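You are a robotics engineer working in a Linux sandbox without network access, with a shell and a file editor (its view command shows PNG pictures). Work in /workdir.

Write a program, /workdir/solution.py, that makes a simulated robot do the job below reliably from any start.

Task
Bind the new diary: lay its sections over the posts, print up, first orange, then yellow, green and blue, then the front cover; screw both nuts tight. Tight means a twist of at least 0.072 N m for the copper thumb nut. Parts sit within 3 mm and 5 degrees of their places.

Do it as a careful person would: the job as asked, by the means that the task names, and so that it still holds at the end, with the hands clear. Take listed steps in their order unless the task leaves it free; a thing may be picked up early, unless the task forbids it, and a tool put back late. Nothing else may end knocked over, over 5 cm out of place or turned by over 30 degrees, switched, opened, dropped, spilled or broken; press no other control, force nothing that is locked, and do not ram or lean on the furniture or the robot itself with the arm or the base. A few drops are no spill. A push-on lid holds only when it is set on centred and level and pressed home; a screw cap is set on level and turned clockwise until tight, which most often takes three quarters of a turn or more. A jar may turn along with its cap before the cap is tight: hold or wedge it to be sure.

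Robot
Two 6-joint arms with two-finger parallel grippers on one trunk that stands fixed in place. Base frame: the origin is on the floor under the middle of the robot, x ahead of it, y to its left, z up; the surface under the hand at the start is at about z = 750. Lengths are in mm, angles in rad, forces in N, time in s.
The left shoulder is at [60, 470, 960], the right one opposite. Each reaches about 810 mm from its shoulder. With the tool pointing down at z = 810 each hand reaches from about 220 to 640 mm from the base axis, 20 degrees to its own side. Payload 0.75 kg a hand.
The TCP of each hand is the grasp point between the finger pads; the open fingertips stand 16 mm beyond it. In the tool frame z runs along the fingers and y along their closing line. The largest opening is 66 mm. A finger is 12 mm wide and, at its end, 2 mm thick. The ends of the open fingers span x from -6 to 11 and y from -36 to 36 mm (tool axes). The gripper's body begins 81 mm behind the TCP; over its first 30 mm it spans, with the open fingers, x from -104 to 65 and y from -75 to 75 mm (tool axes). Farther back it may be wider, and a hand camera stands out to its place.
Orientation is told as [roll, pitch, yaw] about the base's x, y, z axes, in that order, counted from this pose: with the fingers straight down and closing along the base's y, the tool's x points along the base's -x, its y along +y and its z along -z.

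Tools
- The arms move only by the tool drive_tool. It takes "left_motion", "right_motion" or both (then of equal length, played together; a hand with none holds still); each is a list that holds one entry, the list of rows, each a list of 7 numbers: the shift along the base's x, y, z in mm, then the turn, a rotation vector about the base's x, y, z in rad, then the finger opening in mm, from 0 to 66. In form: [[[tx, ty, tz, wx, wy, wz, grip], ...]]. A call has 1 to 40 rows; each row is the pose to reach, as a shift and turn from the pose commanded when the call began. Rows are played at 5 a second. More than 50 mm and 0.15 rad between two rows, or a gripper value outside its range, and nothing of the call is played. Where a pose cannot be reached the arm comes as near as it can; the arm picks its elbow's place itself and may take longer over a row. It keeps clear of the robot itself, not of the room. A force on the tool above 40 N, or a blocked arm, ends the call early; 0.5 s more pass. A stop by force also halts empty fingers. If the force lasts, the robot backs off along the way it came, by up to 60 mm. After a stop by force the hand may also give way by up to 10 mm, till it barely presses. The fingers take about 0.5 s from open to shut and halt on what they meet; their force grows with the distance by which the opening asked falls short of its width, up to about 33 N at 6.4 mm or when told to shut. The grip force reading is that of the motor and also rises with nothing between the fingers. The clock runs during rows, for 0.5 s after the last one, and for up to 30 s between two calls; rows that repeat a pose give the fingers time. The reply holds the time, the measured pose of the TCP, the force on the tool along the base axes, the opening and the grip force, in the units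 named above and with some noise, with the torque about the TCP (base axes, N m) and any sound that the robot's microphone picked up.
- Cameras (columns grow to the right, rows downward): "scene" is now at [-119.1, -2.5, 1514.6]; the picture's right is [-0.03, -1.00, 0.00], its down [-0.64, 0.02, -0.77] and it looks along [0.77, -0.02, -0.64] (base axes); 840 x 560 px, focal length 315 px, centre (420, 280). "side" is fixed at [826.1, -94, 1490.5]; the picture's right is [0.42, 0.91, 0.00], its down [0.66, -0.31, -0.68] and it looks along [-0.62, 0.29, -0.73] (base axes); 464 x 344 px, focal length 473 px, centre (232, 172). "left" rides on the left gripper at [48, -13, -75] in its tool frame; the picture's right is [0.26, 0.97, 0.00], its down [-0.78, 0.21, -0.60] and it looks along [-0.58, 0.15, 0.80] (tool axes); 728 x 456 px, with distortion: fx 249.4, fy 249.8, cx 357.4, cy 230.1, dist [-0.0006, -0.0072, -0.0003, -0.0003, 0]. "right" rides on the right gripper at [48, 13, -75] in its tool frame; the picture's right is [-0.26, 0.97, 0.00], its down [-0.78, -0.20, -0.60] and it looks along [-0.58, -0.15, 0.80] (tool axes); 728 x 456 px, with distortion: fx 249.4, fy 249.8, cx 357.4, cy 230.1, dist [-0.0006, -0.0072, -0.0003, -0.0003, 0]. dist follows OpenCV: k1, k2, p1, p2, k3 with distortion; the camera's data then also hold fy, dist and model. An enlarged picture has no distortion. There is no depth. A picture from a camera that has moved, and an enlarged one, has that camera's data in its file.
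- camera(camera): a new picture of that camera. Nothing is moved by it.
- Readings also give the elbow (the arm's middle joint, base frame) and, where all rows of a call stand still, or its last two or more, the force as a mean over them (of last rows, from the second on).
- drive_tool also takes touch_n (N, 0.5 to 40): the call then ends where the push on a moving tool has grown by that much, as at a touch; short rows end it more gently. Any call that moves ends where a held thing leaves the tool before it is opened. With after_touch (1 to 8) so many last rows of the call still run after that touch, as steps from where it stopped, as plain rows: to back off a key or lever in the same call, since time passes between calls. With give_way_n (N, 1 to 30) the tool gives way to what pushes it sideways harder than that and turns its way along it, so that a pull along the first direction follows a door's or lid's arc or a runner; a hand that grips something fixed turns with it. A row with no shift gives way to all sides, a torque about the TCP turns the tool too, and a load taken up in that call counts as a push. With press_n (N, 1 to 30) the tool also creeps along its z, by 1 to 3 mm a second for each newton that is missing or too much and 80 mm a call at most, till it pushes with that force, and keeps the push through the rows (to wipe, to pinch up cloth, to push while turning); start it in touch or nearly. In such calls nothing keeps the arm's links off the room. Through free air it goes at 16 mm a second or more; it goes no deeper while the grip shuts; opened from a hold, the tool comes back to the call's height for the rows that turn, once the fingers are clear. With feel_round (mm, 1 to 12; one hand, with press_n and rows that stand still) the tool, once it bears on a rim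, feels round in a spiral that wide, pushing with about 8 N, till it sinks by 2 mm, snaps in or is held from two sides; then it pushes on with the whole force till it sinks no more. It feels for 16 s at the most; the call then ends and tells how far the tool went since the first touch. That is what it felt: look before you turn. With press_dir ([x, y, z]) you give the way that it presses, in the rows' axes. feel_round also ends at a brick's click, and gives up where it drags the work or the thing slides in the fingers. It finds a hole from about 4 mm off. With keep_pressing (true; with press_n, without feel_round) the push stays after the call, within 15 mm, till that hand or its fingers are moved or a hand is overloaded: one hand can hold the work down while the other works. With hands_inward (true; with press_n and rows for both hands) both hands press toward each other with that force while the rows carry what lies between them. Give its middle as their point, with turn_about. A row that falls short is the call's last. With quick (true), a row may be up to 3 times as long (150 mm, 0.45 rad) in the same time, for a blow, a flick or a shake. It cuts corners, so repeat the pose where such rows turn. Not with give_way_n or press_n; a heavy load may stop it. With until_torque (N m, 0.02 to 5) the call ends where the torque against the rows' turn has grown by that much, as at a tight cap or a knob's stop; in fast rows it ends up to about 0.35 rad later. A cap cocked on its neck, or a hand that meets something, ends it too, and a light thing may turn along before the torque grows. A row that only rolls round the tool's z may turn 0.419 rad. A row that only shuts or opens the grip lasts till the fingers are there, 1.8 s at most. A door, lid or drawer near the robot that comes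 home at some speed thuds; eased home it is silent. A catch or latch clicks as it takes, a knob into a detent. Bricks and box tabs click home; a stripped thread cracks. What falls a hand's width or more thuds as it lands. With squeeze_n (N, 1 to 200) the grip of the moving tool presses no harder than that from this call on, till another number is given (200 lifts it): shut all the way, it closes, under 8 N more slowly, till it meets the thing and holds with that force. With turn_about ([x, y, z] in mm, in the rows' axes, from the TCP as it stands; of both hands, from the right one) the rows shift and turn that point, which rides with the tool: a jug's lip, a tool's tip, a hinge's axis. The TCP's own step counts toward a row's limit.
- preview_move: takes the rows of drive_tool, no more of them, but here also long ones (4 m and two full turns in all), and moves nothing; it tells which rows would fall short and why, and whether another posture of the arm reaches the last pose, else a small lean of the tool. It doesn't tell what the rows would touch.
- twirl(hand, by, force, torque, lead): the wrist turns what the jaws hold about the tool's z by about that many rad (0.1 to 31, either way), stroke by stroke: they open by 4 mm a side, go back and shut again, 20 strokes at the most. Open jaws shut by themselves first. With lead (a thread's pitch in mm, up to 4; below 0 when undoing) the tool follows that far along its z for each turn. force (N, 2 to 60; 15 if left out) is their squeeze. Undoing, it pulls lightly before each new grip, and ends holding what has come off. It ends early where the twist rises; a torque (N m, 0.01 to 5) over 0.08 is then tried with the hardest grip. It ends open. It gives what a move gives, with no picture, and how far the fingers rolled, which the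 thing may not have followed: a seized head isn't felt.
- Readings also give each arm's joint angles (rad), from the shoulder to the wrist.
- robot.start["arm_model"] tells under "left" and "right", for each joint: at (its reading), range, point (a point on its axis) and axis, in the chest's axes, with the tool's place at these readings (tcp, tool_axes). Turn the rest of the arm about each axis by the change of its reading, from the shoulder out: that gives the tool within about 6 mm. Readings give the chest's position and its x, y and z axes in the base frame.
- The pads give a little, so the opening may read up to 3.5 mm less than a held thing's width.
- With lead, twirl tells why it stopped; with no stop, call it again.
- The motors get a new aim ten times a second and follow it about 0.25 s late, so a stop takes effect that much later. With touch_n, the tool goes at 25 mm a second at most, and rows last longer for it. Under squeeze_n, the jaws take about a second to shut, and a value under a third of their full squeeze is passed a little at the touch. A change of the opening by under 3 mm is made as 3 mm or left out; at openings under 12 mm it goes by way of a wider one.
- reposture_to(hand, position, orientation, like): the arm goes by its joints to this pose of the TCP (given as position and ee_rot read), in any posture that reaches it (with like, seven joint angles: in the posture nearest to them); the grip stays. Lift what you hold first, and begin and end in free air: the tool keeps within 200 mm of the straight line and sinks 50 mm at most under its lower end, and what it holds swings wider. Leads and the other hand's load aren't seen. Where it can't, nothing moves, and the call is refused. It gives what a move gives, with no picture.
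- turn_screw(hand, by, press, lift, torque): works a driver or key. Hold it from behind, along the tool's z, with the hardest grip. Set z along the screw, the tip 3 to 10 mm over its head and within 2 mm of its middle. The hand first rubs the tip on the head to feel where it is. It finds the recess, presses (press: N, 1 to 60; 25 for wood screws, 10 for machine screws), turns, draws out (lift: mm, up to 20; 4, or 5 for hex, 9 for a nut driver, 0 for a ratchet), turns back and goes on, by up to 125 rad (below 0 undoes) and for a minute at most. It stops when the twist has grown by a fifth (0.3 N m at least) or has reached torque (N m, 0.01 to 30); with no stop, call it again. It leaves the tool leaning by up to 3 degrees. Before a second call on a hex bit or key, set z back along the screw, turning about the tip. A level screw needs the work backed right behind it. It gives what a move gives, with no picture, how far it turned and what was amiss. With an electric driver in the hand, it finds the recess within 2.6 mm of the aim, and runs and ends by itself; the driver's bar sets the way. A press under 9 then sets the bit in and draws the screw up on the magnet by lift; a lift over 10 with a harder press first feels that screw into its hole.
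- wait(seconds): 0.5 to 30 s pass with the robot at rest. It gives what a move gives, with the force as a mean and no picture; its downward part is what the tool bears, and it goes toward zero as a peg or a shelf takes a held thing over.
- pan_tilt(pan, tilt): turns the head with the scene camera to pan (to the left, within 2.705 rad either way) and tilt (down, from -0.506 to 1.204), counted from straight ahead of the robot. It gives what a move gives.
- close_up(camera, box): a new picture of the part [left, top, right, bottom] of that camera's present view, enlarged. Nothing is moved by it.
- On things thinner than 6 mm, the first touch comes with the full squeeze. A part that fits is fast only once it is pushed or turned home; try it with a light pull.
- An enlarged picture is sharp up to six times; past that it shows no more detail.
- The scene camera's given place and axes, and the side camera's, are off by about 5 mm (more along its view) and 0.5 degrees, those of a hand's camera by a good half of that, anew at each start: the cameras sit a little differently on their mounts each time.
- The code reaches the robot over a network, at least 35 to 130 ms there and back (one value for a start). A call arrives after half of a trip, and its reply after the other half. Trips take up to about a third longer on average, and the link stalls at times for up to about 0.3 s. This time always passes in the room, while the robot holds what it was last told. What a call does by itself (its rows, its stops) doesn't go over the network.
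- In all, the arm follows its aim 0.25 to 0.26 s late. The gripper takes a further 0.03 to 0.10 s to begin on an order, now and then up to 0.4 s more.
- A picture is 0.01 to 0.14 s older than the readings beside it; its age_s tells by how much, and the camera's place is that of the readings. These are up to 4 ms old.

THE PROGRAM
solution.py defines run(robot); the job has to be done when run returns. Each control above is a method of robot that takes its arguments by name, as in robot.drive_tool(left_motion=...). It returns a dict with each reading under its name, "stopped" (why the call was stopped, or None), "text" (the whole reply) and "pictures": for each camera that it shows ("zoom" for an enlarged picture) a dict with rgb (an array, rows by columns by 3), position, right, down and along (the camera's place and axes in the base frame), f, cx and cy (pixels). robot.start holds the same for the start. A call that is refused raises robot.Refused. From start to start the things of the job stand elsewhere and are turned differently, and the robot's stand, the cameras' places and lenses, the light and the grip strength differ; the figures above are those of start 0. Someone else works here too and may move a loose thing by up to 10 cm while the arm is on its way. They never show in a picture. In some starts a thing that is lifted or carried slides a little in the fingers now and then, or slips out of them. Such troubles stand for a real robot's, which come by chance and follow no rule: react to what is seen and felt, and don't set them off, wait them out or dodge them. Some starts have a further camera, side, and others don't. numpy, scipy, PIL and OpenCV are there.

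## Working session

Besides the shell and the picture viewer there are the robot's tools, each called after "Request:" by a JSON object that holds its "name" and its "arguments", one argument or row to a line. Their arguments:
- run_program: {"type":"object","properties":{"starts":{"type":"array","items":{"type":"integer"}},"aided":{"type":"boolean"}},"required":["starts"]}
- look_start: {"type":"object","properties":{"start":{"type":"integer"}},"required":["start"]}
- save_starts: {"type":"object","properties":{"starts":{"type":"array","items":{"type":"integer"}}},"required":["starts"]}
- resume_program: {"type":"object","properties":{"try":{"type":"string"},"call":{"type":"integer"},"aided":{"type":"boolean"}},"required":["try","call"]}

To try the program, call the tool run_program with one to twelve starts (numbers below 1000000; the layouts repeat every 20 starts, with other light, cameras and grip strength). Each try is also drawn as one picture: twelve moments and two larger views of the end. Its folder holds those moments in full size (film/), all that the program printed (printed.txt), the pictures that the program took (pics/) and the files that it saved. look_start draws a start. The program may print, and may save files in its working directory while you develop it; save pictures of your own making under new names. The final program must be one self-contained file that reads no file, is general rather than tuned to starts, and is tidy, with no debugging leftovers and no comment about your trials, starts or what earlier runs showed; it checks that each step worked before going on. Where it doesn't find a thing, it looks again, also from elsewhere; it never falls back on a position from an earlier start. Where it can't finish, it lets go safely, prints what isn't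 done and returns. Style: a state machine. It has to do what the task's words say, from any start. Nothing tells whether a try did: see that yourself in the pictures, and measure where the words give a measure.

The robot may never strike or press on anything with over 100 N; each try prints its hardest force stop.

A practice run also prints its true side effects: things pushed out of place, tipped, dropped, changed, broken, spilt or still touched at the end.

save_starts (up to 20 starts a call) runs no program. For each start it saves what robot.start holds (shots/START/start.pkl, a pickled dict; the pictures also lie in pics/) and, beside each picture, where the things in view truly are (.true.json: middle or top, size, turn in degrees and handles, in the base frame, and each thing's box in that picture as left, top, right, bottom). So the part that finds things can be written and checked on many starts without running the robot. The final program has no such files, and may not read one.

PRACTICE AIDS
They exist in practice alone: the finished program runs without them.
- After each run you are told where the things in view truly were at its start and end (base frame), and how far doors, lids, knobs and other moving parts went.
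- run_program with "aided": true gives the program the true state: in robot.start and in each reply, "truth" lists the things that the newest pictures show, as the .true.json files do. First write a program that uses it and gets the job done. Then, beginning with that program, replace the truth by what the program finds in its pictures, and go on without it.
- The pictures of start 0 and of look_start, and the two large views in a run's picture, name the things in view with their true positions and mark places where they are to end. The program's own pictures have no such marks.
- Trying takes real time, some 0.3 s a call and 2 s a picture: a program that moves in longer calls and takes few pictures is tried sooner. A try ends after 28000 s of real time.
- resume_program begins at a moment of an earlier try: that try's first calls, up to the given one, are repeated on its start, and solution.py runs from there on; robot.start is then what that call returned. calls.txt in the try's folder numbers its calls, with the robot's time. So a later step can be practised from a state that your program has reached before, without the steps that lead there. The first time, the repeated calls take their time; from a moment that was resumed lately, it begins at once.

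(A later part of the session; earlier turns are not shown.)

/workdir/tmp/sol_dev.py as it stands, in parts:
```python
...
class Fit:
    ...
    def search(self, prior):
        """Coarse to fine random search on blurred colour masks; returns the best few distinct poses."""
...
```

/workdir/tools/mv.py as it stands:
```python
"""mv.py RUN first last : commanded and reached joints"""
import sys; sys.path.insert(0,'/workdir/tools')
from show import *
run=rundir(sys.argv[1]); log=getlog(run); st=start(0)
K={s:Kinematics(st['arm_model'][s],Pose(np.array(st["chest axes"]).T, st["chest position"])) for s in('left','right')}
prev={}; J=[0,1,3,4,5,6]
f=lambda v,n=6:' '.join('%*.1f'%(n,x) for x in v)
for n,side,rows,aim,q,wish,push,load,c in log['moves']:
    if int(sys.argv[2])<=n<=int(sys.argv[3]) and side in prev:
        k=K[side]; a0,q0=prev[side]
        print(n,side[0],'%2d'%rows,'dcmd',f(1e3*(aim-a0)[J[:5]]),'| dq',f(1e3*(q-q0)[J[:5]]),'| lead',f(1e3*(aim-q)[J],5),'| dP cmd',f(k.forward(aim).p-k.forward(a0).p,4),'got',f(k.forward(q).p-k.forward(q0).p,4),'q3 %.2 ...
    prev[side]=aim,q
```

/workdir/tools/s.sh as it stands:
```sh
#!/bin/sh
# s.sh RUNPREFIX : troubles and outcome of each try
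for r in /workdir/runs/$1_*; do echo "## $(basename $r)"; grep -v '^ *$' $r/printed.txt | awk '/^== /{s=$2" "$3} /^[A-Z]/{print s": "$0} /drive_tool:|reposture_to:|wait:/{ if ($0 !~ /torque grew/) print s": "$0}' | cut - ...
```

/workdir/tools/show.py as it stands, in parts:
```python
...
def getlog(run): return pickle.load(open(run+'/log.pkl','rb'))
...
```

```bash
cd /workdir && tools/s.sh 045
```

```text
## 045_start203
[291] fetch:    [310] drive_tool: ['stopped in row 5 (left hand): the held thing left the tool; the commanded pose is now the measured one'] stopped in row 5 (left hand):
[291] fetch: FETCH: the left arm was stopped: stopped in row 5 (left hand): the held thing left the tool; the commanded pose is now the measured one
[316] fetch: FETCH: the sorter is not where it was expected
[324] fetch: FETCH: the sorter with the remaining parts was not found
[346] fetch: FETCH: the sorter with the remaining parts was not found
[368] fetch: FETCH: the sorter with the remaining parts was not found
[390] fetch: FETCH: the sorter is not where it was expected
[398] fetch: FETCH: the sorter with the remaining parts was not found
[420] fetch: FETCH: the sorter with the remaining parts was not found
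[442] fetch: FETCH: the sorter is not where it was expected
[450] fetch: FETCH: the sorter is not where it was expected
[458] fetch: FETCH: the sorter with the remaining parts was not found
[480] fetch: FETCH: the sorter is not where it was expected
[488] fetch: FETCH: the sorter with the remaining parts was not found
[506] finish: Not done: the front cover is not on the posts; the near nut is not on its post; the far nut is not on its post.
## 045_start207
[489] pick_nut: PICK_NUT: no hand can get at the nut
[495] pick_nut: PICK_NUT: no hand can get at the nut
[502] pick_nut: PICK_NUT: no hand can get at the nut
[509] pick_nut: PICK_NUT: no hand can get at the nut
[516] pick_nut: PICK_NUT: no hand can get at the nut
[523] pick_nut: PICK_NUT: no hand can get at the nut
[530] pick_nut: PICK_NUT: no hand can get at the nut
[537] pick_nut: PICK_NUT: no hand can get at the nut
[544] pick_nut: PICK_NUT: no hand can get at the nut
[551] pick_nut: PICK_NUT: no hand can get at the nut
[558] pick_nut: PICK_NUT: no hand can get at the nut
[565] pick_nut: PICK_NUT: no hand can get at the nut
[572] pick_nut: PICK_NUT: no hand can get at the nut
[572] finish: Not done: the near nut is not on its post.
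## 045_start209
[739] finish: The diary is bound; the nuts bear 0.12 and 0.19 N m.
## 045_start220
[420] pick_nut: PICK_NUT: the nut is not where it was expected
[926] finish: The diary is bound; the nuts bear 0.14 and 0.12 N m.
## 045_start225
[782] finish: The diary is bound; the nuts bear 0.17 and 0.13 N m.
## 045_start226
[830] finish: The diary is bound; the nuts bear 0.17 and 0.11 N m.
## 045_start231
[693] finish: The diary is bound; the nuts bear 0.26 and 0.14 N m.
## 045_start234
[814] finish: The diary is bound; the nuts bear 0.12 and 0.14 N m.
```

View /workdir/runs/045_start203/film.png

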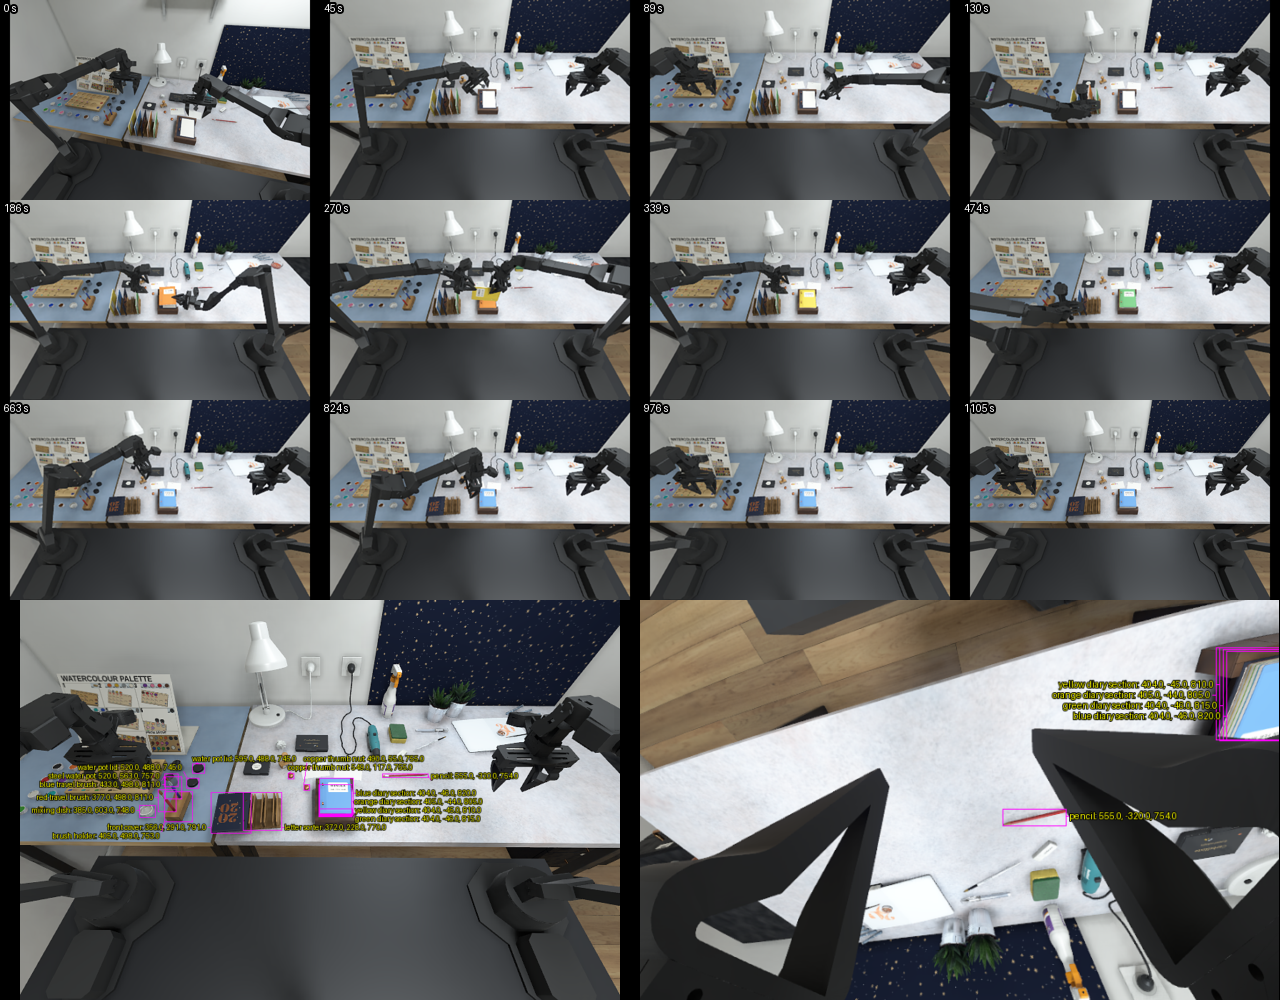

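```bash
cd /workdir && awk '/^== \[291\]/,/^== \[324\]/' runs/045_start203/printed.txt | cut -c1-200; python3 tools/mv.py 045_start203 304 312; echo; awk '/^== \[48[0-9]\]/,/^== \[502\]/' runs/045_start207/printed.txt | cut -c1-220 | head -30
```

```text
== [291] choose t=579
== [291] fetch t=579
   fit125 find_sorter [294] q0.71 n76 d [-14.7  -5.1  -0.1] [0.  0.  1.1]
   fit126 find_sorter [294] q0.57 n68 d [-19.8  -6.5  -0.1] [0.  0.  1.1]
   fit127 find_sorter [294] q0.63 n77 d [-11.5  -4.4  -0.1] [ 0.   0.  -2.9]
   fit128 fetch [295] q0.72 n285 d [ 0.2  0.1 -0.1] [0.  0.2 0. ]
   fit129 fetch [295] q0.87 n200 d [0.1 0.  0.2] [ 0.  -0.1 -0. ]
   fit130 fetch [298] q0.59 n109 d [-0.2  2.  -0.1] [ 0.1 -0.   0.1]
   [299] settle left [-1.3  -0.12 -0.65] calls 0 Fz 3.1
   [307] settle left [-0.22  0.1   0.89] calls 7 Fz -4.8
   [308] grasp left 2.0 29.5
   [310] drive_tool: ['stopped in row 5 (left hand): the held thing left the tool; the commanded pose is now the measured one'] stopped in row 5 (left hand): the held thing left the tool; the commande
FETCH: the left arm was stopped: stopped in row 5 (left hand): the held thing left the tool; the commanded pose is now the measured one
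== [310] recover t=622
   fit131 find_cradle [316] q0.90 n116 d [-0.1 -0.1 -0.1] [0. 0. 0.]
   fit132 find_cradle [316] q0.65 n69 d [23.3 -2.   0.1] [ 0.  -0.  -0.2]
   fit133 find_cradle [316] q0.62 n71 d [18.3 -2.   0. ] [ 0.  -0.  -5.1]
   [316] cradle [403.5 -47.1 803.1] -0.1 ([405.0, -47.0, 816.0], -90.0, 0, [800.0, 832.0])
== [316] choose t=632
== [316] fetch t=632
   fit134 find_sorter [317] q0.14 n16 d [ 0.6 -0.8  0. ] [ 0.   0.  -0.1]
   fit135 find_sorter [317] q0.17 n17 d [-0.2  0.6  0. ] [0.  0.  0.1]
   fit136 find_sorter [317] q0.16 n16 d [-2.6  6.3  0. ] [-0.   0.  -1.9]
   fit137 find_sorter [319] q0.09 n11 d [  3.  -10.1   0. ] [-0. -0.  0.]
   fit138 find_sorter [319] q0.96 n76 d [6.1 8.5 0.2] [ -0.   -0.  -15.3]
   fit139 find_sorter [319] q0.09 n6 d [-6.5 24.7 -0. ] [-0.  -0.   0.2]
   fit140 fetch [321] q0.32 n122 d [ 0.3  1.5 -0.1] [-0.1  0.1 -0.2]
   fit141 fetch [321] q0.32 n122 d [ 2.4  1.9 -2.4] [0.7 0.9 0.4]
FETCH: the sorter is not where it was expected
== [321] recover t=647
   fit142 find_cradle [324] q0.90 n116 d [ 0.  -0.1 -0.1] [0. 0. 0.]
   fit143 find_cradle [324] q0.64 n68 d [23.2 -2.   0.1] [ 0.  -0.  -0.1]
   fit144 find_cradle [324] q0.61 n71 d [18.3 -2.   0. ] [ 0.  -0.  -5.1]
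   [324] cradle [403.6 -47.1 803.1] -0.1 ([405.0, -47.0, 816.0], -90.0, 0, [800.0, 832.0])
== [324] choose t=650
304 l  1 dcmd    2.3    1.7  -11.6    0.1    0.0 | dq    0.2    0.2   -0.3    3.6   -0.3 | lead   8.0 -15.5 -15.3   5.4   4.5  -4.1 | dP cmd  0.8 -4.6  1.9 got -0.3  0.2 -0.3 q3 2.38
305 l  1 dcmd    0.4   -0.0   -7.4   -0.0   -0.0 | dq    1.8    0.5   -9.2    2.4   -1.8 | lead   6.6 -16.0 -13.5   3.0   6.3  -4.1 | dP cmd  0.8 -2.8  1.6 got  0.4 -3.7  1.3 q3 2.37
306 l  1 dcmd   -5.2   -7.5   15.5   -0.0   -0.0 | dq    0.2   -2.0    5.1   -0.0   -2.8 | lead   1.2 -21.5  -3.2   3.0   9.1  -1.5 | dP cmd -0.3  6.1 -0.8 got -0.9  1.2 -0.7 q3 2.37
307 l  1 dcmd   -7.7   -3.5    0.5    0.0   -0.0 | dq   -0.7   -2.1    1.0   -1.5    5.2 | lead  -5.7 -22.9  -3.7   4.5   3.8  -2.5 | dP cmd  2.0  1.8  1.0 got  0.7  0.9  1.2 q3 2.37
308 l  3 dcmd    0.0    0.0   -0.0   -0.0    0.0 | dq    0.2   -0.9   -0.3    5.3    0.4 | lead  -5.9 -21.9  -3.3  -0.8   3.4  -2.6 | dP cmd  0.0  0.0 -0.0 got -0.3  0.4 -0.0 q3 2.37
309 l  9 dcmd    0.7 -127.6  -32.2  126.6   45.1 | dq   -4.0 -121.4  -22.1  123.0   39.7 | lead  -1.2 -28.1 -13.4   2.8   8.8  -7.7 | dP cmd  0.7 -0.6 42.4 got  0.9  2.0 37.8 q3 2.35
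311 r  3 dcmd    0.0    0.0   -0.0   -0.0    0.0 | dq    0.3   -2.9   -9.1   -1.8    0.3 | lead  -1.1  -9.9 -10.0   0.8   1.8  -1.9 | dP cmd  0.0  0.0  0.0 got  1.8 -0.0  3.4 q3 2.13

== [486] choose t=981
== [486] find_nut t=981
   fit178 find_nut [489] q1.00 n17 d [1.4 0.6 0. ] [-0.  0. -0.]
== [489] pick_nut t=990
PICK_NUT: no hand can get at the nut
== [489] recover t=990
   fit179 find_cradle [492] q0.80 n119 d [ 0.5 -0.6 -0. ] [-0.   0.  -0.2]
   fit180 find_cradle [492] q0.65 n81 d [18.3 -3.1  0.1] [-0.  -0.  -0.2]
   fit181 find_cradle [492] q0.64 n89 d [23.3  1.7  0.1] [-0.  -0.   4.7]
   [492] cradle [ 353.5 -148.2  803.6] -0.3 ([355.0, -147.0, 816.0], -90.0, 0, [800.0, 832.0])
== [492] choose t=994
== [492] find_nut t=994
   fit185 find_nut [493] q1.00 n17 d [1.4 0.6 0. ] [-0.  0. -0.]
   fit186 tumbled_nut [495] q0.93 n63 d [ 0.  -0.1  0. ] [-0.   0.  -2.3]
   fit188 tumbled_nut [495] q0.44 n26 d [ 0.  -0.1  0. ] [-0.   0.  -2.6]
   fit190 tumbled_nut [495] q0.43 n26 d [-0.3  0.5  0. ] [-0.  -0.  -1.9]
   fit194 tumbled_nut [495] q0.40 n26 d [-0.7 -0.9  0. ] [ 0.   0.  -1.7]
   [495] inspect (array([338., -23., 751.]), array([0., 0., 1.])) [([339.0, -22.0, 755.0], -77.0, 0), ([395.0, -105.0, 831.0], 48.0, 0)]
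== [495] pick_nut t=1001
PICK_NUT: no hand can get at the nut
== [495] recover t=1001
   fit199 find_cradle [499] q0.82 n119 d [-0.1 -0.  -0. ] [-0.  0. -0.]
   fit200 find_cradle [499] q0.64 n80 d [18.3 -3.1  0.1] [-0.  -0.  -0.3]
   fit201 find_cradle [499] q0.65 n91 d [23.3  1.7  0.1] [-0.  -0.   4.7]
   [499] cradle [ 353.5 -148.2  803.6] -0.3 ([355.0, -147.0, 816.0], -90.0, 0, [800.0, 832.0])
== [499] choose t=1012
== [499] find_nut t=1012
   fit204 find_nut [500] q1.00 n17 d [1.4 0.6 0. ] [-0.  0. -0.]
   fit205 tumbled_nut [502] q0.92 n62 d [ 0.1 -0.1  0. ] [-0.  0. -1.]
   fit207 tumbled_nut [502] q0.45 n27 d [0.2 0.1 0. ] [-0.   0.  -2.7]
```

```bash
cd /workdir && awk '/^== .* find_nut/{n++} n>=2' runs/045_start234/printed.txt | grep -v "^ *fit\|^ *$" | cut -c1-200 | tail -90
```

```text
== [532] find_nut t=1072
== [535] pick_nut t=1080
   [535] plan left [250.6 159.8 766.8] [ 0.  0. -1.] [271.9  71.3 766.8] nuts [[251.0, 160.0, 751.0]]
   [539] nut at [250.3 159.9 750.8] [([253.0, 156.0, 755.0], -149.0, 0), ([394.0, -5.0, 831.0], 176.0, 0)]
   [550] sink left [-0.32 -0.23  7.86] calls 10 Fz 18.1
   [551] grasp left 18.8 22.3
== [553] pass_nut t=1118
   [565] sink left [ 0.87 -0.62  7.27] calls 10 Fz 10.7
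== [568] pick_nut t=1147
   [568] plan right [272.8  71.2 766.8] [ 0.  0. -1.] None nuts [[273.0, 71.0, 751.0]]
   [572] nut at [272.   71.9 750.8] [([274.0, 69.0, 755.0], -54.0, 0), ([394.0, -5.0, 831.0], 176.0, 0)]
   [581] sink right [0.57 0.72 8.5 ] calls 8 Fz 9.2
   [582] grasp right 18.9 21.7
== [584] set_nut t=1181
   [589] settle right [-0.57 -0.59  0.1 ] calls 0 Fz 2.9
   [598] sink right [-0.68  0.02  5.25] calls 9 Fz 6.9
   [603] settle right [-0.14  0.92 -0.08] calls 2 Fz 0.2
   [624] sink right [-0.12  0.41  1.89] calls 21 Fz 5.4
== [624] run_down t=1248
   [625] stroke True q6 2.34 0.14 gap 18.4 [313.9  -0.5 843.4]
   [629] settle right [-0.9  -0.71 -0.69] calls 3 Fz -3.5
   [632] nut at [313.5  -1.  830.5] [([316.0, -4.0, 835.0], -26.0, 0), ([396.0, -4.0, 831.0], 177.0, 0)]
   [633] settle right [-0.15 -0.86 -0.21] calls 1 Fz 0.7
   [634] grasp right 18.6 22.0
   [636] stroke True q6 2.35 0.11 gap 18.8 [314.   -1.8 843.8]
   [639] settle right [-0.56  1.24  1.07] calls 2 Fz -2.1
   [642] nut at [313.1  -1.  829.9] [([316.0, -4.0, 835.0], 63.0, 0), ([396.0, -4.0, 831.0], 177.0, 0)]
   [645] settle right [0.   0.27 0.97] calls 3 Fz -3.8
   [646] grasp right 18.8 21.9
   [648] stroke True q6 2.35 0.08 gap 18.8 [313.7  -1.5 845.4]
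   [649] settle right [ 0.5  -0.62 -0.12] calls 0 Fz 1.2
   [652] nut at [312.8  -1.1 829.3] [([315.0, -4.0, 834.0], 153.0, 0), ([395.0, -4.0, 831.0], 177.0, 0)]
   [653] settle right [ 0.19 -0.66 -0.62] calls 1 Fz 1.6
   [654] grasp right 18.6 22.0
   [656] stroke True q6 2.34 0.18 gap 18.6 [312.8  -2.4 843.2]
   [662] settle right [-0.59 -1.07 -1.19] calls 5 Fz -1.3
   [665] nut at [313.1  -1.1 828.7] [([316.0, -4.0, 834.0], -117.0, 0), ([396.0, -5.0, 831.0], 177.0, 0)]
   [676] settle right [-1.76  0.89 -0.43] calls 11 Fz 2.1
   [677] grasp right 18.8 22.0
   [679] drive_tool: ['stopped in row 29 (right hand): the torque grew by the amount asked; the commanded pose is now the measured one'] stopped in row 29 (right hand): the torque grew by the amount a
   [679] stroke False q6 1.54 -0.23 gap 18.6 [313.8  -2.5 843.2]
   [680] settle right [-0.05 -1.07 -1.16] calls 0 Fz -0.2
== [682] tighten t=1383
   [686] twist_after 0.25 0.15 q6 -2.11 gap 33.6
   [687] nut at [312.5  -0.1 828.2] [([315.0, -3.0, 833.0], 19.0, 0), ([395.0, -4.0, 831.0], 178.0, 0)]
   [690] settle right [ 0.64 -0.15  0.06] calls 3 Fz -2.2
   [691] grasp right 18.8 21.3
   [696] twist_after 0.16 0.09 q6 -1.95 gap 18.8
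   [700] twist_after 0.08 0.09 q6 -1.87 gap 18.8
   [704] twist_after 0.08 0.082 q6 -1.79 gap 18.8
   [708] twist_after 0.08 0.1 q6 -1.71 gap 18.8
   [712] twist_after 0.08 0.083 q6 -1.63 gap 18.8
   [716] twist_after 0.08 0.095 q6 -1.55 gap 18.8
   [720] twist_after 0.08 0.1 q6 -1.47 gap 18.8
   [721] settle right [-0.25 -1.24 -0.56] calls 0 Fz -0.5
   [724] nut at [312.   -1.1 828.2] [([314.0, -4.0, 833.0], -10.0, 0), ([394.0, -4.0, 831.0], 178.0, 0)]
   [731] settle right [ 0.29  0.08 -1.13] calls 7 Fz 0.7
   [732] grasp right 19.1 21.6
== [733] run_down t=1443
   [734] drive_tool: ['stopped in row 5 (right hand): the torque grew by the amount asked; the commanded pose is now the measured one'] stopped in row 5 (right hand): the torque grew by the amount ask
   [734] stroke False q6 -1.82 -0.24 gap 19.1 [312.3  -0.9 843. ]
   [736] settle right [ 0.6  -0.51 -1.39] calls 1 Fz -2.1
== [738] tighten t=1450
   [742] twist_after 0.25 0.085 q6 -2.11 gap 34.0
   [743] nut at [312.8   3.4 828.2] [([315.0, 0.0, 833.0], -42.0, 0), ([395.0, -2.0, 831.0], 177.0, 0)]
   [750] settle right [ 0.26  0.3  -0.77] calls 7 Fz 1.2
   [751] grasp right 18.6 22.1
   [756] twist_after 0.16 0.168 q6 -1.95 gap 18.4
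   [760] twist_after 0.08 0.18 q6 -1.87 gap 18.4
   [764] twist_after 0.08 0.19 q6 -1.79 gap 18.4
   [768] twist_after 0.08 0.188 q6 -1.72 gap 18.4
   [772] twist_after 0.08 0.215 q6 -1.63 gap 18.4
   [776] twist_after 0.08 0.225 q6 -1.55 gap 18.4
== [779] choose t=1499
== [779] return_to_nut t=1499
== [782] tighten t=1504
   [786] twist_after 0.25 0.1 q6 -2.11 gap 33.4
   [787] nut at [392.6   1.1 826.8] [([315.0, -1.0, 833.0], -73.0, 0), ([395.0, -3.0, 831.0], 177.0, 0)]
   [789] settle right [ 0.64  0.06 -0.39] calls 1 Fz 0.1
   [790] grasp right 19.2 21.5
   [795] twist_after 0.16 0.083 q6 -1.95 gap 18.9
   [799] twist_after 0.08 0.143 q6 -1.87 gap 18.8
   [803] twist_after 0.08 0.178 q6 -1.79 gap 18.8
   [807] twist_after 0.08 0.193 q6 -1.71 gap 18.8
   [811] twist_after 0.08 0.245 q6 -1.64 gap 18.8
== [814] choose t=1541
== [814] finish t=1541
The diary is bound; the nuts bear 0.12 and 0.14 N m.
   memory 249 cpu 101 real 1809
```

```bash
cd /workdir && cat src/d_shapes.py; cat > tmp/t33.py <<'E'
import re,glob,numpy as np
for r in sorted(glob.glob('runs/04[0-25]_*')):
    out=[];cur=None
    for l in open(r+'/printed.txt'):
        m=re.match(r'== \[\d+\] (\w+)',l)
        if m:
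            st=m[1]
            if st=='set_nut': cur=dict(s=[],turn=0,stops=[],z=[]); out.append(cur)
            if st in('choose',): cur=None
        if cur is None: continue
        m=re.search(r'sink right \[ *(\S+) +(\S+) +(\S+?) *\]',l)
        if m and st=='set_nut': cur['s'].append(round(float(m[3])-6,1))
        m=re.search(r'stroke (\w+) q6 (\S+) .*\[ *\S+ +\S+ +(\S+?) *\]',l)
        if m:
            cur['turn']+=(float(m[2])+2.356)/6.283; cur['z'].append(float(m[3]))
            if m[1]=='False': cur['stops'].append(round(cur['turn'],2))
    for c in out: print(r[5:],c['s'],'stops',c['stops'],'z',c['z'][:1],c['z'][-3:])
E
python3 tmp/t33.py
```

```text
# ---------------------------------------------------------------- shapes
# Parts and cradle have x towards the head of the page, y towards the spine and z out of the print.

def box(xs, ys, zs, colour, traced=True):
    return Solid([(x, y, z) for x in xs for y in ys for z in zs], colour, traced)


def round_solid(rings, colour, centre=(0, 0), traced=True):
    angles = np.arange(24) * np.pi / 12
    return Solid([(centre[0] + r * np.cos(a), centre[1] + r * np.sin(a), z) for r, z in rings for a in angles],
                 colour, traced)


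def finger_solids(gap):
    """The fingers with a small margin."""
    levels = [(17, (-2.5, 11), (0, 3)), (-45, (-24, 28), (0, 17)), (-60, (-27, 30), (-0.5, 30)),
              (-81, (-27, 30), (-0.5, 32))]
    return [Solid([(x, side * (gap / 2 + y), z) for z, xs, ys in piece for x in xs for y in ys], "black", False)
            for side in (-1, 1) for piece in (levels[:2], levels[1:])]


def corners_of(solids):
    return np.vstack([solid.corners for solid in solids])


HAND_BODY = [box(*span, "black", False) for span in (
    ((-25, 35), (-75, 75), (-115, -81)), ((-104, -25), (-24, 24), (-135, -81)),
    ((30, 66), (-30, 30), (-100, -65)), ((-35, 35), (-45, 45), (-230, -115)))]
HAND_HULL = corners_of(HAND_BODY + finger_solids(66))


def hand_solids(gap):
    return finger_solids(gap) + HAND_BODY


# The cradle's origin is the middle of the back cover's upper face.
CRADLE_HEIGHT = 53.0
POSTS = np.array([[-40.0, 42.5, 29.0], [40.0, 42.5, 29.0]])
CRADLE_RIM = [((-88.4, 88.4), (55.1, 67)), *(((76.6 * s, 88.4 * s), (-64.9, 55.1)) for s in (-1, 1)),
              *(((60.5 * s, 76.6 * s), (-64.9, -55.1)) for s in (-1, 1))]
CRADLE = [
    box((-70, 70), (-51, 33), (0, 0.2), "white"),
    box((-76, 76), (-54.5, 54.5), (-3, 0), "navy", False),
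    *(box(xs, ys, (-53, -0.1), "brown") for xs, ys in CRADLE_RIM),
    *(box(xs, ys, (-0.1, 0), "brown top") for xs, ys in CRADLE_RIM),
    box((-76.6, 76.6), (-25, 55.1), (-53, -3), "brown", False),
    *(box((60.5 * s, 76.6 * s), (-55.1, -25), (-53, -3), "brown", False) for s in (-1, 1)),
    *(round_solid([(2.5, 0), (2.5, 28), (1.5, 29)], "copper", post[:2], False) for post in POSTS),
]

POST_TIP = [round_solid([(2.5, -6), (2.5, -1), (1.5, 0)], "copper")]

# The sorter's origin is the middle of its foot, with x along the slots and z up.
SLOTS = 38.0 * np.arange(-2, 3)
SORTER = [box((-60, 60), (-90, 90), (0, 8), "wood"),
          *(box((-60, 60), (y + 3.5 * s, y + 8.5 * s), (8, 40), "wood", False) for y in SLOTS for s in (-1, 1))]

# A nut's origin is the middle of its underside.
NUT_WIDTH, NUT_HEIGHT, PITCH = 20.0, 11.0, 0.8
NUT = [round_solid([(9.9, 0), (9.9, 8.8), (8.2, 10.3), (2, 11)], "copper")]


class Part:
    """A section or the front cover; its origin is its middle."""

    def __init__(self, name, colour, length, width, thickness):
        self.name, self.colour, self.thickness = name, colour, thickness
        self.half = x, y, z = np.array([length, width, thickness]) / 2
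        self.holes = np.array([[post[0], y - 12, -z] for post in POSTS])
        self.corners = box((-x, x), (-y, y), (-z, z), colour).corners
        if colour == "navy":
            self.solids = [box((-x, x), (-y, y), (-z, z - 0.1), "navy"), box((-x, x), (-y, y), (z - 0.1, z), "navy top")]
        else:
            self.solids = [*(box((-x, x), (-y, y), (s * z, s * (z - 0.7)), colour) for s in (-1, 1)),
                           box((-x, x), (-y, y), (0.7 - z, z - 0.7), "white")]

    def in_slot(self, y):
        return Pose(np.c_[-X, -Z, -Y], [0, y, 8 + self.half[1]])


PARTS = [*(Part(f"the {colour} section", colour, 148, 105, 5) for colour in ("orange", "yellow", "green", "blue")),
         Part("the front cover", "navy", 152, 109, 3)]
STACK_HEIGHT = sum(part.thickness for part in PARTS)
040_start56 [-0.0, -2.4] stops [6.02] z [845.4] [845.4, 844.5, 845.4]
042_start103 [0.3, -1.7] stops [6.05] z [846.2] [845.5, 844.8, 846.0]
042_start104 [0.2, -1.6] stops [6.03] z [846.9] [845.1, 844.7, 845.5]
042_start104 [-1.0, -3.0] stops [6.01] z [845.5] [845.5, 845.1, 844.7]
042_start107 [-0.5, -3.5] stops [6.04] z [844.7] [844.4, 844.9, 844.8]
042_start107 [] stops [] z [] []
042_start110 [1.6, -0.7] stops [5.98] z [848.9] [848.4, 847.0, 846.2]
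042_start110 [-0.9, -0.9, -3.5] stops [6.0] z [845.9] [845.2, 844.6, 844.9]
042_start112 [-0.6, -2.6] stops [5.98] z [845.1] [844.2, 844.5, 843.5]
042_start112 [-0.6, -2.7] stops [6.01] z [844.6] [842.8, 844.0, 843.5]
042_start113 [-0.3, -2.5] stops [5.95] z [845.8] [844.4, 845.8, 844.7]
042_start113 [-1.3, -4.2] stops [5.98] z [844.5] [843.9, 844.3, 844.3]
042_start118 [-1.2, -3.9] stops [6.03] z [843.5] [843.9, 843.3, 842.9]
042_start118 [-0.5, -2.9] stops [6.37] z [845.0] [844.3, 843.8, 844.7]
045_start207 [1.4, -0.8] stops [6.0] z [847.4] [847.3, 845.3, 845.7]
045_start209 [0.2, -2.0] stops [6.02] z [845.3] [844.5, 844.3, 843.7]
045_start209 [-0.7, -2.8] stops [5.99] z [845.3] [844.9, 844.3, 843.9]
045_start220 [1.0, -1.1] stops [6.0] z [847.3] [844.3, 846.4, 845.1]
045_start220 [-0.2, -2.1] stops [5.99] z [847.3] [847.7, 847.8, 846.8]
045_start225 [-0.1, -1.9] stops [5.97] z [844.7] [846.0, 845.5, 844.6]
045_start225 [-0.8, -2.9] stops [6.04] z [844.6] [844.1, 843.5, 843.4]
045_start226 [0.5, -1.8] stops [6.04] z [846.7] [846.5, 846.3, 845.8]
045_start226 [0.9, -1.4] stops [6.04] z [844.8] [844.8, 843.5, 844.6]
045_start231 [-0.6, -3.1] stops [6.05] z [844.7] [843.7, 843.2, 843.4]
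045_start231 [0.6, -1.9] stops [6.03] z [845.7] [843.7, 845.1, 844.4]
045_start234 [1.0, -1.0] stops [6.0] z [847.7] [848.0, 846.7, 844.1]
045_start234 [-0.8, -4.1] stops [3.61, 3.7] z [843.4] [843.2, 843.2, 843.0]
```

```bash
cd /workdir && cat > tmp/t34.py <<'E'
import sys; sys.path.insert(0,'/workdir/tools')
from show import *
for run in sorted(glob.glob('/workdir/runs/04[25]_*')):
    log=getlog(run); out=[]
    t=[v[4].get('letter') for v in log['views'] if v[4].get('letter')][0]
    for n,(name,st,m) in log['snaps'].items():
        if name=='hand_over': out.append((st[0]['sorter'][2][:2]-t['centre'][:2]).round(0).astype(int).tolist())
    print(run[-12:],out)
E
python3 tmp/t34.py; grep "find_sorter\|fit.* fetch" runs/045_start207/printed.txt | tail -14; cat src/c_cam.py
```

```text
042_start103 [[0, 1], [0, 1], [0, 2], [3, -36], [0, 2]]
042_start104 [[0, 0], [0, 0], [0, 0], [2, -37], [-2, 39]]
042_start107 [[0, -2], [0, -2], [0, -2], [0, -2], [1, -2]]
042_start110 [[-2, 3], [-2, 3], [-2, 3], [-2, 3], [-3, 41]]
042_start112 [[3, 2], [3, 2], [3, 2], [3, 2], [4, 2]]
042_start113 [[-1, 0], [-1, 0], [0, 0], [0, 39], [0, 1]]
042_start118 [[0, -2], [0, -2], [0, -2], [6, -40], [1, -2]]
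045_start203 [[-2, 1], [-2, 1], [-1, 1], [-1, 1]]
045_start207 [[-1, -1], [-1, -1], [-1, -1], [-5, -38], [-5, -38]]
045_start209 [[0, 2], [0, 2], [0, 2], [0, 2], [-1, -36]]
045_start220 [[0, -1], [0, -1], [0, -1], [-1, -1], [0, -1]]
045_start225 [[0, -2], [0, -2], [0, -2], [0, -2], [1, -78]]
045_start226 [[-1, -3], [-1, -3], [-1, -3], [-1, -3], [-1, -3]]
045_start231 [[-3, 2], [-3, 2], [-3, 2], [-3, 2], [-3, 2]]
045_start234 [[-2, 4], [-3, 5], [-2, 5], [1, 42], [-2, 5]]
   fit76 fetch [161] q0.64 n96 d [-0.   0.1 -0.1] [ 0.1 -0.   0.1]
   fit99 find_sorter [221] q0.71 n134 d [-0.2  3.1  0. ] [ 0.   0.  -2.8]
   fit100 find_sorter [221] q0.79 n141 d [-4.3  2.6 -0. ] [ 0.   0.  -2.8]
   fit101 find_sorter [221] q0.67 n126 d [-5.7  0.8 -0. ] [0.  0.  1.2]
   fit102 fetch [222] q0.77 n463 d [-0.  -0.   0.3] [ 0.1  0.2 -0. ]
   fit103 fetch [222] q0.94 n205 d [-0.1  0.   0.2] [-0.1 -0.1 -0.1]
   fit104 fetch [225] q0.53 n76 d [-0.  -0.  -0.1] [ 0.1 -0.   0.2]
   fit105 fetch [225] q0.55 n76 d [-0.1 -0.  -0.5] [ 0.1 -0.1  0.2]
   fit131 find_sorter [279] q0.65 n76 d [-15.1  -2.   -0.1] [0.  0.  1.2]
   fit132 find_sorter [279] q0.76 n80 d [-14.3  -2.4  -0.1] [0.  0.  1.2]
   fit133 find_sorter [279] q0.65 n71 d [-18.8  -0.2  -0.1] [ 0.   0.  -2.7]
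   fit134 fetch [280] q0.68 n263 d [ 0.3  0.1 -0.3] [ 0.   0.2 -0. ]
   fit135 fetch [280] q0.87 n194 d [ 0.1  0.  -0. ] [ 0. -0.  0.]
   fit136 fetch [283] q0.81 n119 d [-0.  -0.2  0.1] [-0.   0.   0.2]


# ---------------------------------------------------------------- pictures

GAMMA = 2.2


def ramp(values, low, high):
    return np.clip((values - low) / (high - low), 0, 1)


def sample(image, pixels):
    grid = np.asarray(pixels, np.float32)
    flat = cv2.remap(image, grid.reshape(-1, grid.shape[-2], 2), None, cv2.INTER_LINEAR,
                     borderMode=cv2.BORDER_REPLICATE)
    return flat.reshape(grid.shape[:-1] + image.shape[2:])


def colour_cast(rgb):
    """The tint of a camera, taken from the bright, nearly grey parts of a picture."""
    pixels = rgb[::3, ::3].reshape(-1, 3).astype(float)
    pixels = pixels[(pixels.max(1) < 248) & (pixels.min(1) > 0.7 * pixels.max(1))]
    if len(pixels) < 100:
        return np.ones(3)
    bright = np.median(pixels[pixels.min(1) >= 0.7 * np.percentile(pixels.min(1), 97)], axis=0)
    return bright / bright.mean()


class View:
    """A picture with its pinhole camera; `pose` has x right, y down and z along the view."""

    def __init__(self, picture, cast, scale=1.0):
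        self.f, self.centre = scale * picture["f"], scale * np.array([picture["cx"], picture["cy"]]) - 0.5
        self.pose = frame(picture["down"], picture["along"], picture["position"])
        self.rgb = cv2.resize(np.ascontiguousarray(picture["rgb"], np.uint8), None, fx=scale, fy=scale,
                              interpolation=cv2.INTER_AREA)
        self.size = np.array(self.rgb.shape[1::-1])
        self.light = cv2.GaussianBlur((self.rgb / np.float32(255)) ** GAMMA, (0, 0), 0.7)
        smooth = cv2.GaussianBlur(self.rgb / cast.astype(np.float32), (0, 0), 0.8)
        self.hue, self.chroma, value = cv2.split(cv2.cvtColor(smooth, cv2.COLOR_RGB2HSV))
        self.value = value / max(np.percentile(value[::4, ::4], 95), 120)
        self.masks = {}

    def project(self, points):
        local = self.pose.inv()(points)
        return self.centre + self.f * local[..., :2] / np.maximum(local[..., 2:], 1e-3)

    def shows(self, pixels, border=4):
        return np.all((pixels > border) & (pixels < self.size - 1 - border), axis=-1)

    def rays(self, pixels):
        flat = (np.asarray(pixels, float) - self.centre) / self.f
        return unit(np.concatenate([flat, np.ones_like(flat[..., :1])], -1) @ self.pose.R.T)

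    def on_level(self, pixels, height):
        rays = self.rays(pixels)
        return self.pose.p + rays * (height - self.pose.p[2]) / rays[..., 2:]

    def mask(self, colour, blur=0.0):
        """How much each pixel looks like the named colour, from 0 to 1."""
        if (colour, blur) not in self.masks:
            if blur:
                mask = cv2.GaussianBlur(self.mask(colour), (0, 0), blur)
            else:
                (hue, sure, out), chroma, value = PALETTE[colour.split()[0]]
                mask = ramp(np.abs((self.hue - hue + 180) % 360 - 180), out, sure)
                for channel, (a, b, c, d) in ((self.chroma, chroma), (self.value, value)):
                    mask = mask * ramp(channel, a, b) * ramp(channel, d, c)
            self.masks[colour, blur] = mask.astype(np.float32)
        return self.masks[colour, blur]


# Hue (middle, sure within, out beyond), then saturation and brightness (from, full, full, to).
PALETTE = {
    "white": ((0, 181, 182), (-1, 0, 0.2, 0.33), (0.35, 0.55, 8, 9)),
    "orange": ((24, 9, 15), (0.5, 0.66, 1, 2), (0.12, 0.22, 8, 9)),
    "yellow": ((53, 10, 17), (0.35, 0.55, 1, 2), (0.12, 0.22, 8, 9)),
    "green": ((115, 32, 45), (0.18, 0.3, 1, 2), (0.12, 0.22, 8, 9)),
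    "blue": ((211, 10, 18), (0.3, 0.45, 1, 2), (0.2, 0.32, 8, 9)),
    "navy": ((235, 25, 70), (0.03, 0.16, 1, 2), (-1, 0, 0.38, 0.55)),
    "brown": ((20, 16, 30), (0.14, 0.26, 0.6, 0.75), (-1, 0, 0.6, 0.85)),
    "wood": ((30, 10, 18), (0.3, 0.45, 0.75, 0.9), (-1, 0, 0.8, 1.0)),
    "copper": ((20, 12, 20), (0.25, 0.42, 1, 2), (0.1, 0.2, 8, 9)),
    "black": ((0, 181, 182), (-1, 0, 0.45, 0.7), (-1, 0, 0.28, 0.42)),
}
# Reflections and shadows turn these grey, so any edge counts for them.
GLOSSY = ("brown", "brown top", "navy", "navy top")


# ---------------------------------------------------------------- fitting shapes to pictures

class Solid:
    """A convex piece of one colour; only traced pieces give edges to fit, all of them hide others."""

    def __init__(self, corners, colour, traced=True):
        self.corners, self.colour, self.traced = np.array(corners, float), colour, traced
        hull = ConvexHull(self.corners)
        self.faces = hull.equations
        self.planes = np.unique(self.faces.round(6), axis=0)
        self.edges = np.array([(a, b, *np.delete(hull.simplices[a], k))
                               for a in range(len(self.faces)) for k, b in enumerate(hull.neighbors[a]) if a < b])

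    def distance(self, eye, rays):
        """How far each ray travels before it meets the piece."""
        slope = rays @ self.planes[:, :3].T
        slope[np.abs(slope) < 1e-9] = 1e-9
        reach = -(self.planes[:, :3] @ eye + self.planes[:, 3]) / slope
        enter, leave = np.where(slope < 0, reach, 0).max(1), np.where(slope > 0, reach, np.inf).min(1)
        return np.where((enter < leave) & (enter > 0), enter, np.inf)

    def silhouette(self, eye):
        """Close points along the outline seen from the eye, with their tangents and inward normals."""
        facing = self.faces[:, :3] @ eye + self.faces[:, 3] > 0
        rows = [np.zeros((0, 9))]
        for _, _, i, j in self.edges[facing[self.edges[:, 0]] != facing[self.edges[:, 1]]]:
            a, b = self.corners[i], self.corners[j]
            length = np.linalg.norm(b - a)
            inward = unit(np.cross(a - eye, b - a))
            inward *= np.sign(inward @ (self.corners.mean(0) - a))
            trim = min(3.0, 0.15 * length)
            along = np.arange(trim, length - trim, 0.25)[:, None] / length
            rows.append(np.c_[a + along * (b - a), np.tile(np.r_[(b - a) / length, inward], (len(along), 1))])
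        return np.split(np.vstack(rows), 3, axis=1)


def first_hit(view, pixels, bodies):
    """Distance and colour of the nearest modelled piece behind each pixel."""
    rays = view.rays(pixels)
    nearest, colours = np.full(len(rays), np.inf), np.full(len(rays), "", "U12")
    for solids, pose in bodies:
        eye, local = pose.inv()(view.pose.p), rays @ pose.R
        for solid in solids:
            distance = solid.distance(eye, local)
            colours[distance < nearest] = solid.colour
            nearest = np.minimum(nearest, distance)
    return nearest, colours


class Outline:
    """The colour borders that a body at a given pose shows in one view."""

    def __init__(self, view, solids, pose, others, spacing):
        self.view = view
        rows, colours = [np.zeros((0, 7))], []
        for solid in (s for s in solids if s.traced):
            points, tangents, inward = solid.silhouette(pose.inv()(view.pose.p))
            pixels = view.project(pose(points))
            run = view.project(pose(points + 0.25 * tangents)) - pixels
            length = np.linalg.norm(run, axis=1) * view.shows(pixels)
            keep = np.diff(np.cumsum(length) // spacing, prepend=0) > 0
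            normals = unit(run[keep] @ [[0, 1], [-1, 0]])
            side = view.project(pose(points[keep] + 0.25 * inward[keep])) - pixels[keep]
            normals *= np.sign(np.sum(normals * side, axis=1, keepdims=True))
            rows.append(np.c_[points[keep], pixels[keep], normals])
            colours += [solid.colour] * keep.sum()
        points, pixels, normals = np.split(np.vstack(rows), [3, 5], axis=1)
        colours, bodies = np.array(colours, "U12"), [(solids, pose), *others]
        reach = np.linalg.norm(pose(points) - view.pose.p, axis=1)
        (_, inner), (depth, edge), (_, near), (_, far) = (
            first_hit(view, pixels + step * normals, bodies) for step in (2.5, 0.2, -0.2, -2.5))
        keep = (inner == colours) & (edge == colours) & (depth > reach - 4) & (near != colours) & (far != colours)
        self.points, self.normals, self.colours = points[keep], normals[keep], colours[keep]
        self.plain = (near == far)[keep]

    def slopes(self, pose):
        """Pixels of inward movement of each point for a small step of the body."""
        world = pose(self.points)
        here = self.view.project(world)
        shift = np.stack([np.sum((self.view.project(world + 0.01 * axis) - here) * self.normals, axis=1) / 0.01
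                          for axis in (X, Y, Z)], axis=1)
        return np.c_[shift, np.cross(world - pose.p, shift)]

    def lookup(self, pixels, blur=0.0):
        """Each point's own colour mask at pixels[..., point, :]."""
        values = np.zeros(pixels.shape[:-1], np.float32)
        for colour in set(self.colours):
            own = self.colours == colour
            values[..., own] = sample(self.view.mask(colour, blur), pixels[..., own, :])
        return values

    def contrast(self, turns, shifts, scale):
        """Summed colour step across the outline, for each of many poses."""
        pixels = self.view.project(self.points @ turns.transpose(0, 2, 1) + shifts[:, None])
        step = scale * self.normals
        return (self.lookup(pixels + step, 0.6 * scale) - self.lookup(pixels - step, 0.6 * scale)).sum(1)

    def measure(self, pose, width):
        """Inward offset of the picture's edge from each point, and how clear that edge is."""
        if not len(self.points):
            return np.zeros(0), np.zeros(0)
        offsets = np.arange(-width - 2, width + 2.1, 0.5)
        pixels = self.view.project(pose(self.points)) + offsets[:, None, None] * self.normals
        light, mask = sample(self.view.light, pixels), self.lookup(pixels)
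        light *= 255 / GAMMA * (light.mean(0) + 0.004) ** (1 / GAMMA - 1)
        slope = np.linalg.norm(light[6:-2] - light[2:-6], axis=-1)
        step, offsets = np.maximum(mask[8:] - mask[:-8], 0.35 * np.isin(self.colours, GLOSSY)), offsets[4:-4]
        peaks = (slope[1:-1] >= slope[:-2]) & (slope[1:-1] > slope[2:])
        merit = peaks * np.sqrt(slope[1:-1]) * step[1:-1] / (1 + (offsets[1:-1, None] / width) ** 2)
        best, each = merit.argmax(0) + 1, np.arange(len(self.points))
        a, b, c = slope[best - 1, each], slope[best, each], slope[best + 1, each]
        fine = np.clip(0.25 * (c - a) / np.maximum(2 * b - a - c, 1e-3), -0.5, 0.5)
        return offsets[best] + fine, (merit.max(0) > 0) * ramp(step[best, each], 0.08, 0.4) * ramp(b, 3, 12)


def spread(shift, turn, lever=(0, 0, 0), axes=np.eye(3)):
    """Covariance of a pose: shifts in mm, and turns in degrees about a point `lever` short of the origin."""
    modes = np.zeros((6, 6))
    modes[:3, :3] = (axes * shift).T
    modes[3:, 3:] = (axes * np.radians(turn)).T
    modes[3:, :3] = np.cross(modes[3:, 3:], lever)
    return modes.T @ modes + np.diag([1e-4] * 3 + [1e-8] * 3)


class Fit:
    """The pose of a body that best explains its edges in the views, near a guess with a known spread."""

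    def __init__(self, views, solids, guess, prior, others=(), spacing=5.0):
        self.views, self.solids, self.others, self.spacing = views, solids, others, spacing
        self.guess, self.stiffness = guess, np.linalg.inv(prior)
        self.pose, self.quality, self.support, self.covariance = guess, 0.0, 0.0, prior
        results = [self.refine(pose, (5.0, 3.0, 2.5)) for pose in self.search(prior)]
        if results:
            results.append(self.refine(guess, (2.5, 2.5, 2.5)))
            _, self.pose, self.quality, self.support, self.covariance = max(results, key=lambda r: r[0])

    def outlines(self, pose, thinning=1.0):
        return [Outline(view, self.solids, pose, self.others, self.spacing * thinning) for view in self.views]

    def search(self, prior):
        """Coarse to fine random search on blurred colour masks; returns the best few distinct poses."""
        random = np.random.default_rng(0)
        outlines = self.outlines(self.guess)
        thinning = max(1.0, sum(len(o.points) for o in outlines) / 160)
        slopes = np.vstack([o.slopes(self.guess) for o in outlines])
        if len(slopes) < 6:
            return []
        metric = slopes.T @ slopes / len(slopes)
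        roam = np.sqrt(np.trace(metric @ prior))
        kept, scatter = np.zeros((1, 6)), 1.5 * prior
        for scale in [s for s in (12.0, 8.0, 5.0, 5.0, 3.0, 3.0, 2.0) if s < max(0.6 * roam, 2.5)]:
            steps = np.vstack([kept, kept[random.integers(len(kept), size=1800)]
                               + random.standard_normal((1800, 6)) @ np.linalg.cholesky(scatter).T])
            turns = Rotation.from_rotvec(steps[:, 3:]).as_matrix() @ self.guess.R
            outlines = self.outlines(self.guess.stepped(kept[0]), thinning)
            score = sum(o.contrast(turns, self.guess.p + steps[:, :3], scale) for o in outlines)
            score = score / max(sum(len(o.points) for o in outlines), 1)
            steps = steps[np.argsort(0.002 * np.sum(steps @ self.stiffness * steps, axis=1) - score)]
            kept = []
            while len(steps) and len(kept) < 16:
                kept.append(steps[0])
                apart = steps - steps[0]
                steps = steps[np.sum(apart @ metric * apart, axis=1) > (0.8 * scale) ** 2]
            kept, scatter = np.array(kept), np.linalg.inv(4 * self.stiffness + 8 * metric / scale ** 2)
        return [self.guess.stepped(step) for step in kept[:2]]

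    def refine(self, pose, widths):
        """Robust least squares on the edges, to a fraction of a pixel."""
        for width in widths:
            outlines = self.outlines(pose)
            slopes = np.vstack([o.slopes(pose) for o in outlines])
            offsets, clear = np.hstack([o.measure(pose, width) for o in outlines])
            trust = clear * np.where(np.hstack([o.plain for o in outlines]), 1.0, 0.3)
            away, step = self.guess.step_to(pose), np.zeros(6)
            for tolerance in (width, 1.5, 1.0, 0.7, 0.7):
                weight = 0.5 * trust / (1 + ((offsets - slopes @ step) / tolerance) ** 2) ** 2
                normal = slopes.T @ (weight[:, None] * slopes) + self.stiffness
                step = np.linalg.solve(normal, slopes.T @ (weight * offsets) - self.stiffness @ away)
            pose = pose.stepped(step)
        support = np.sum(clear * ramp(np.abs(offsets - slopes @ step), 1.6, 0.8))
        away = self.guess.step_to(pose)
        quality = support / max(len(offsets), 6)
        return quality - 0.002 * away @ self.stiffness @ away, pose, quality, support, np.linalg.inv(normal)
```

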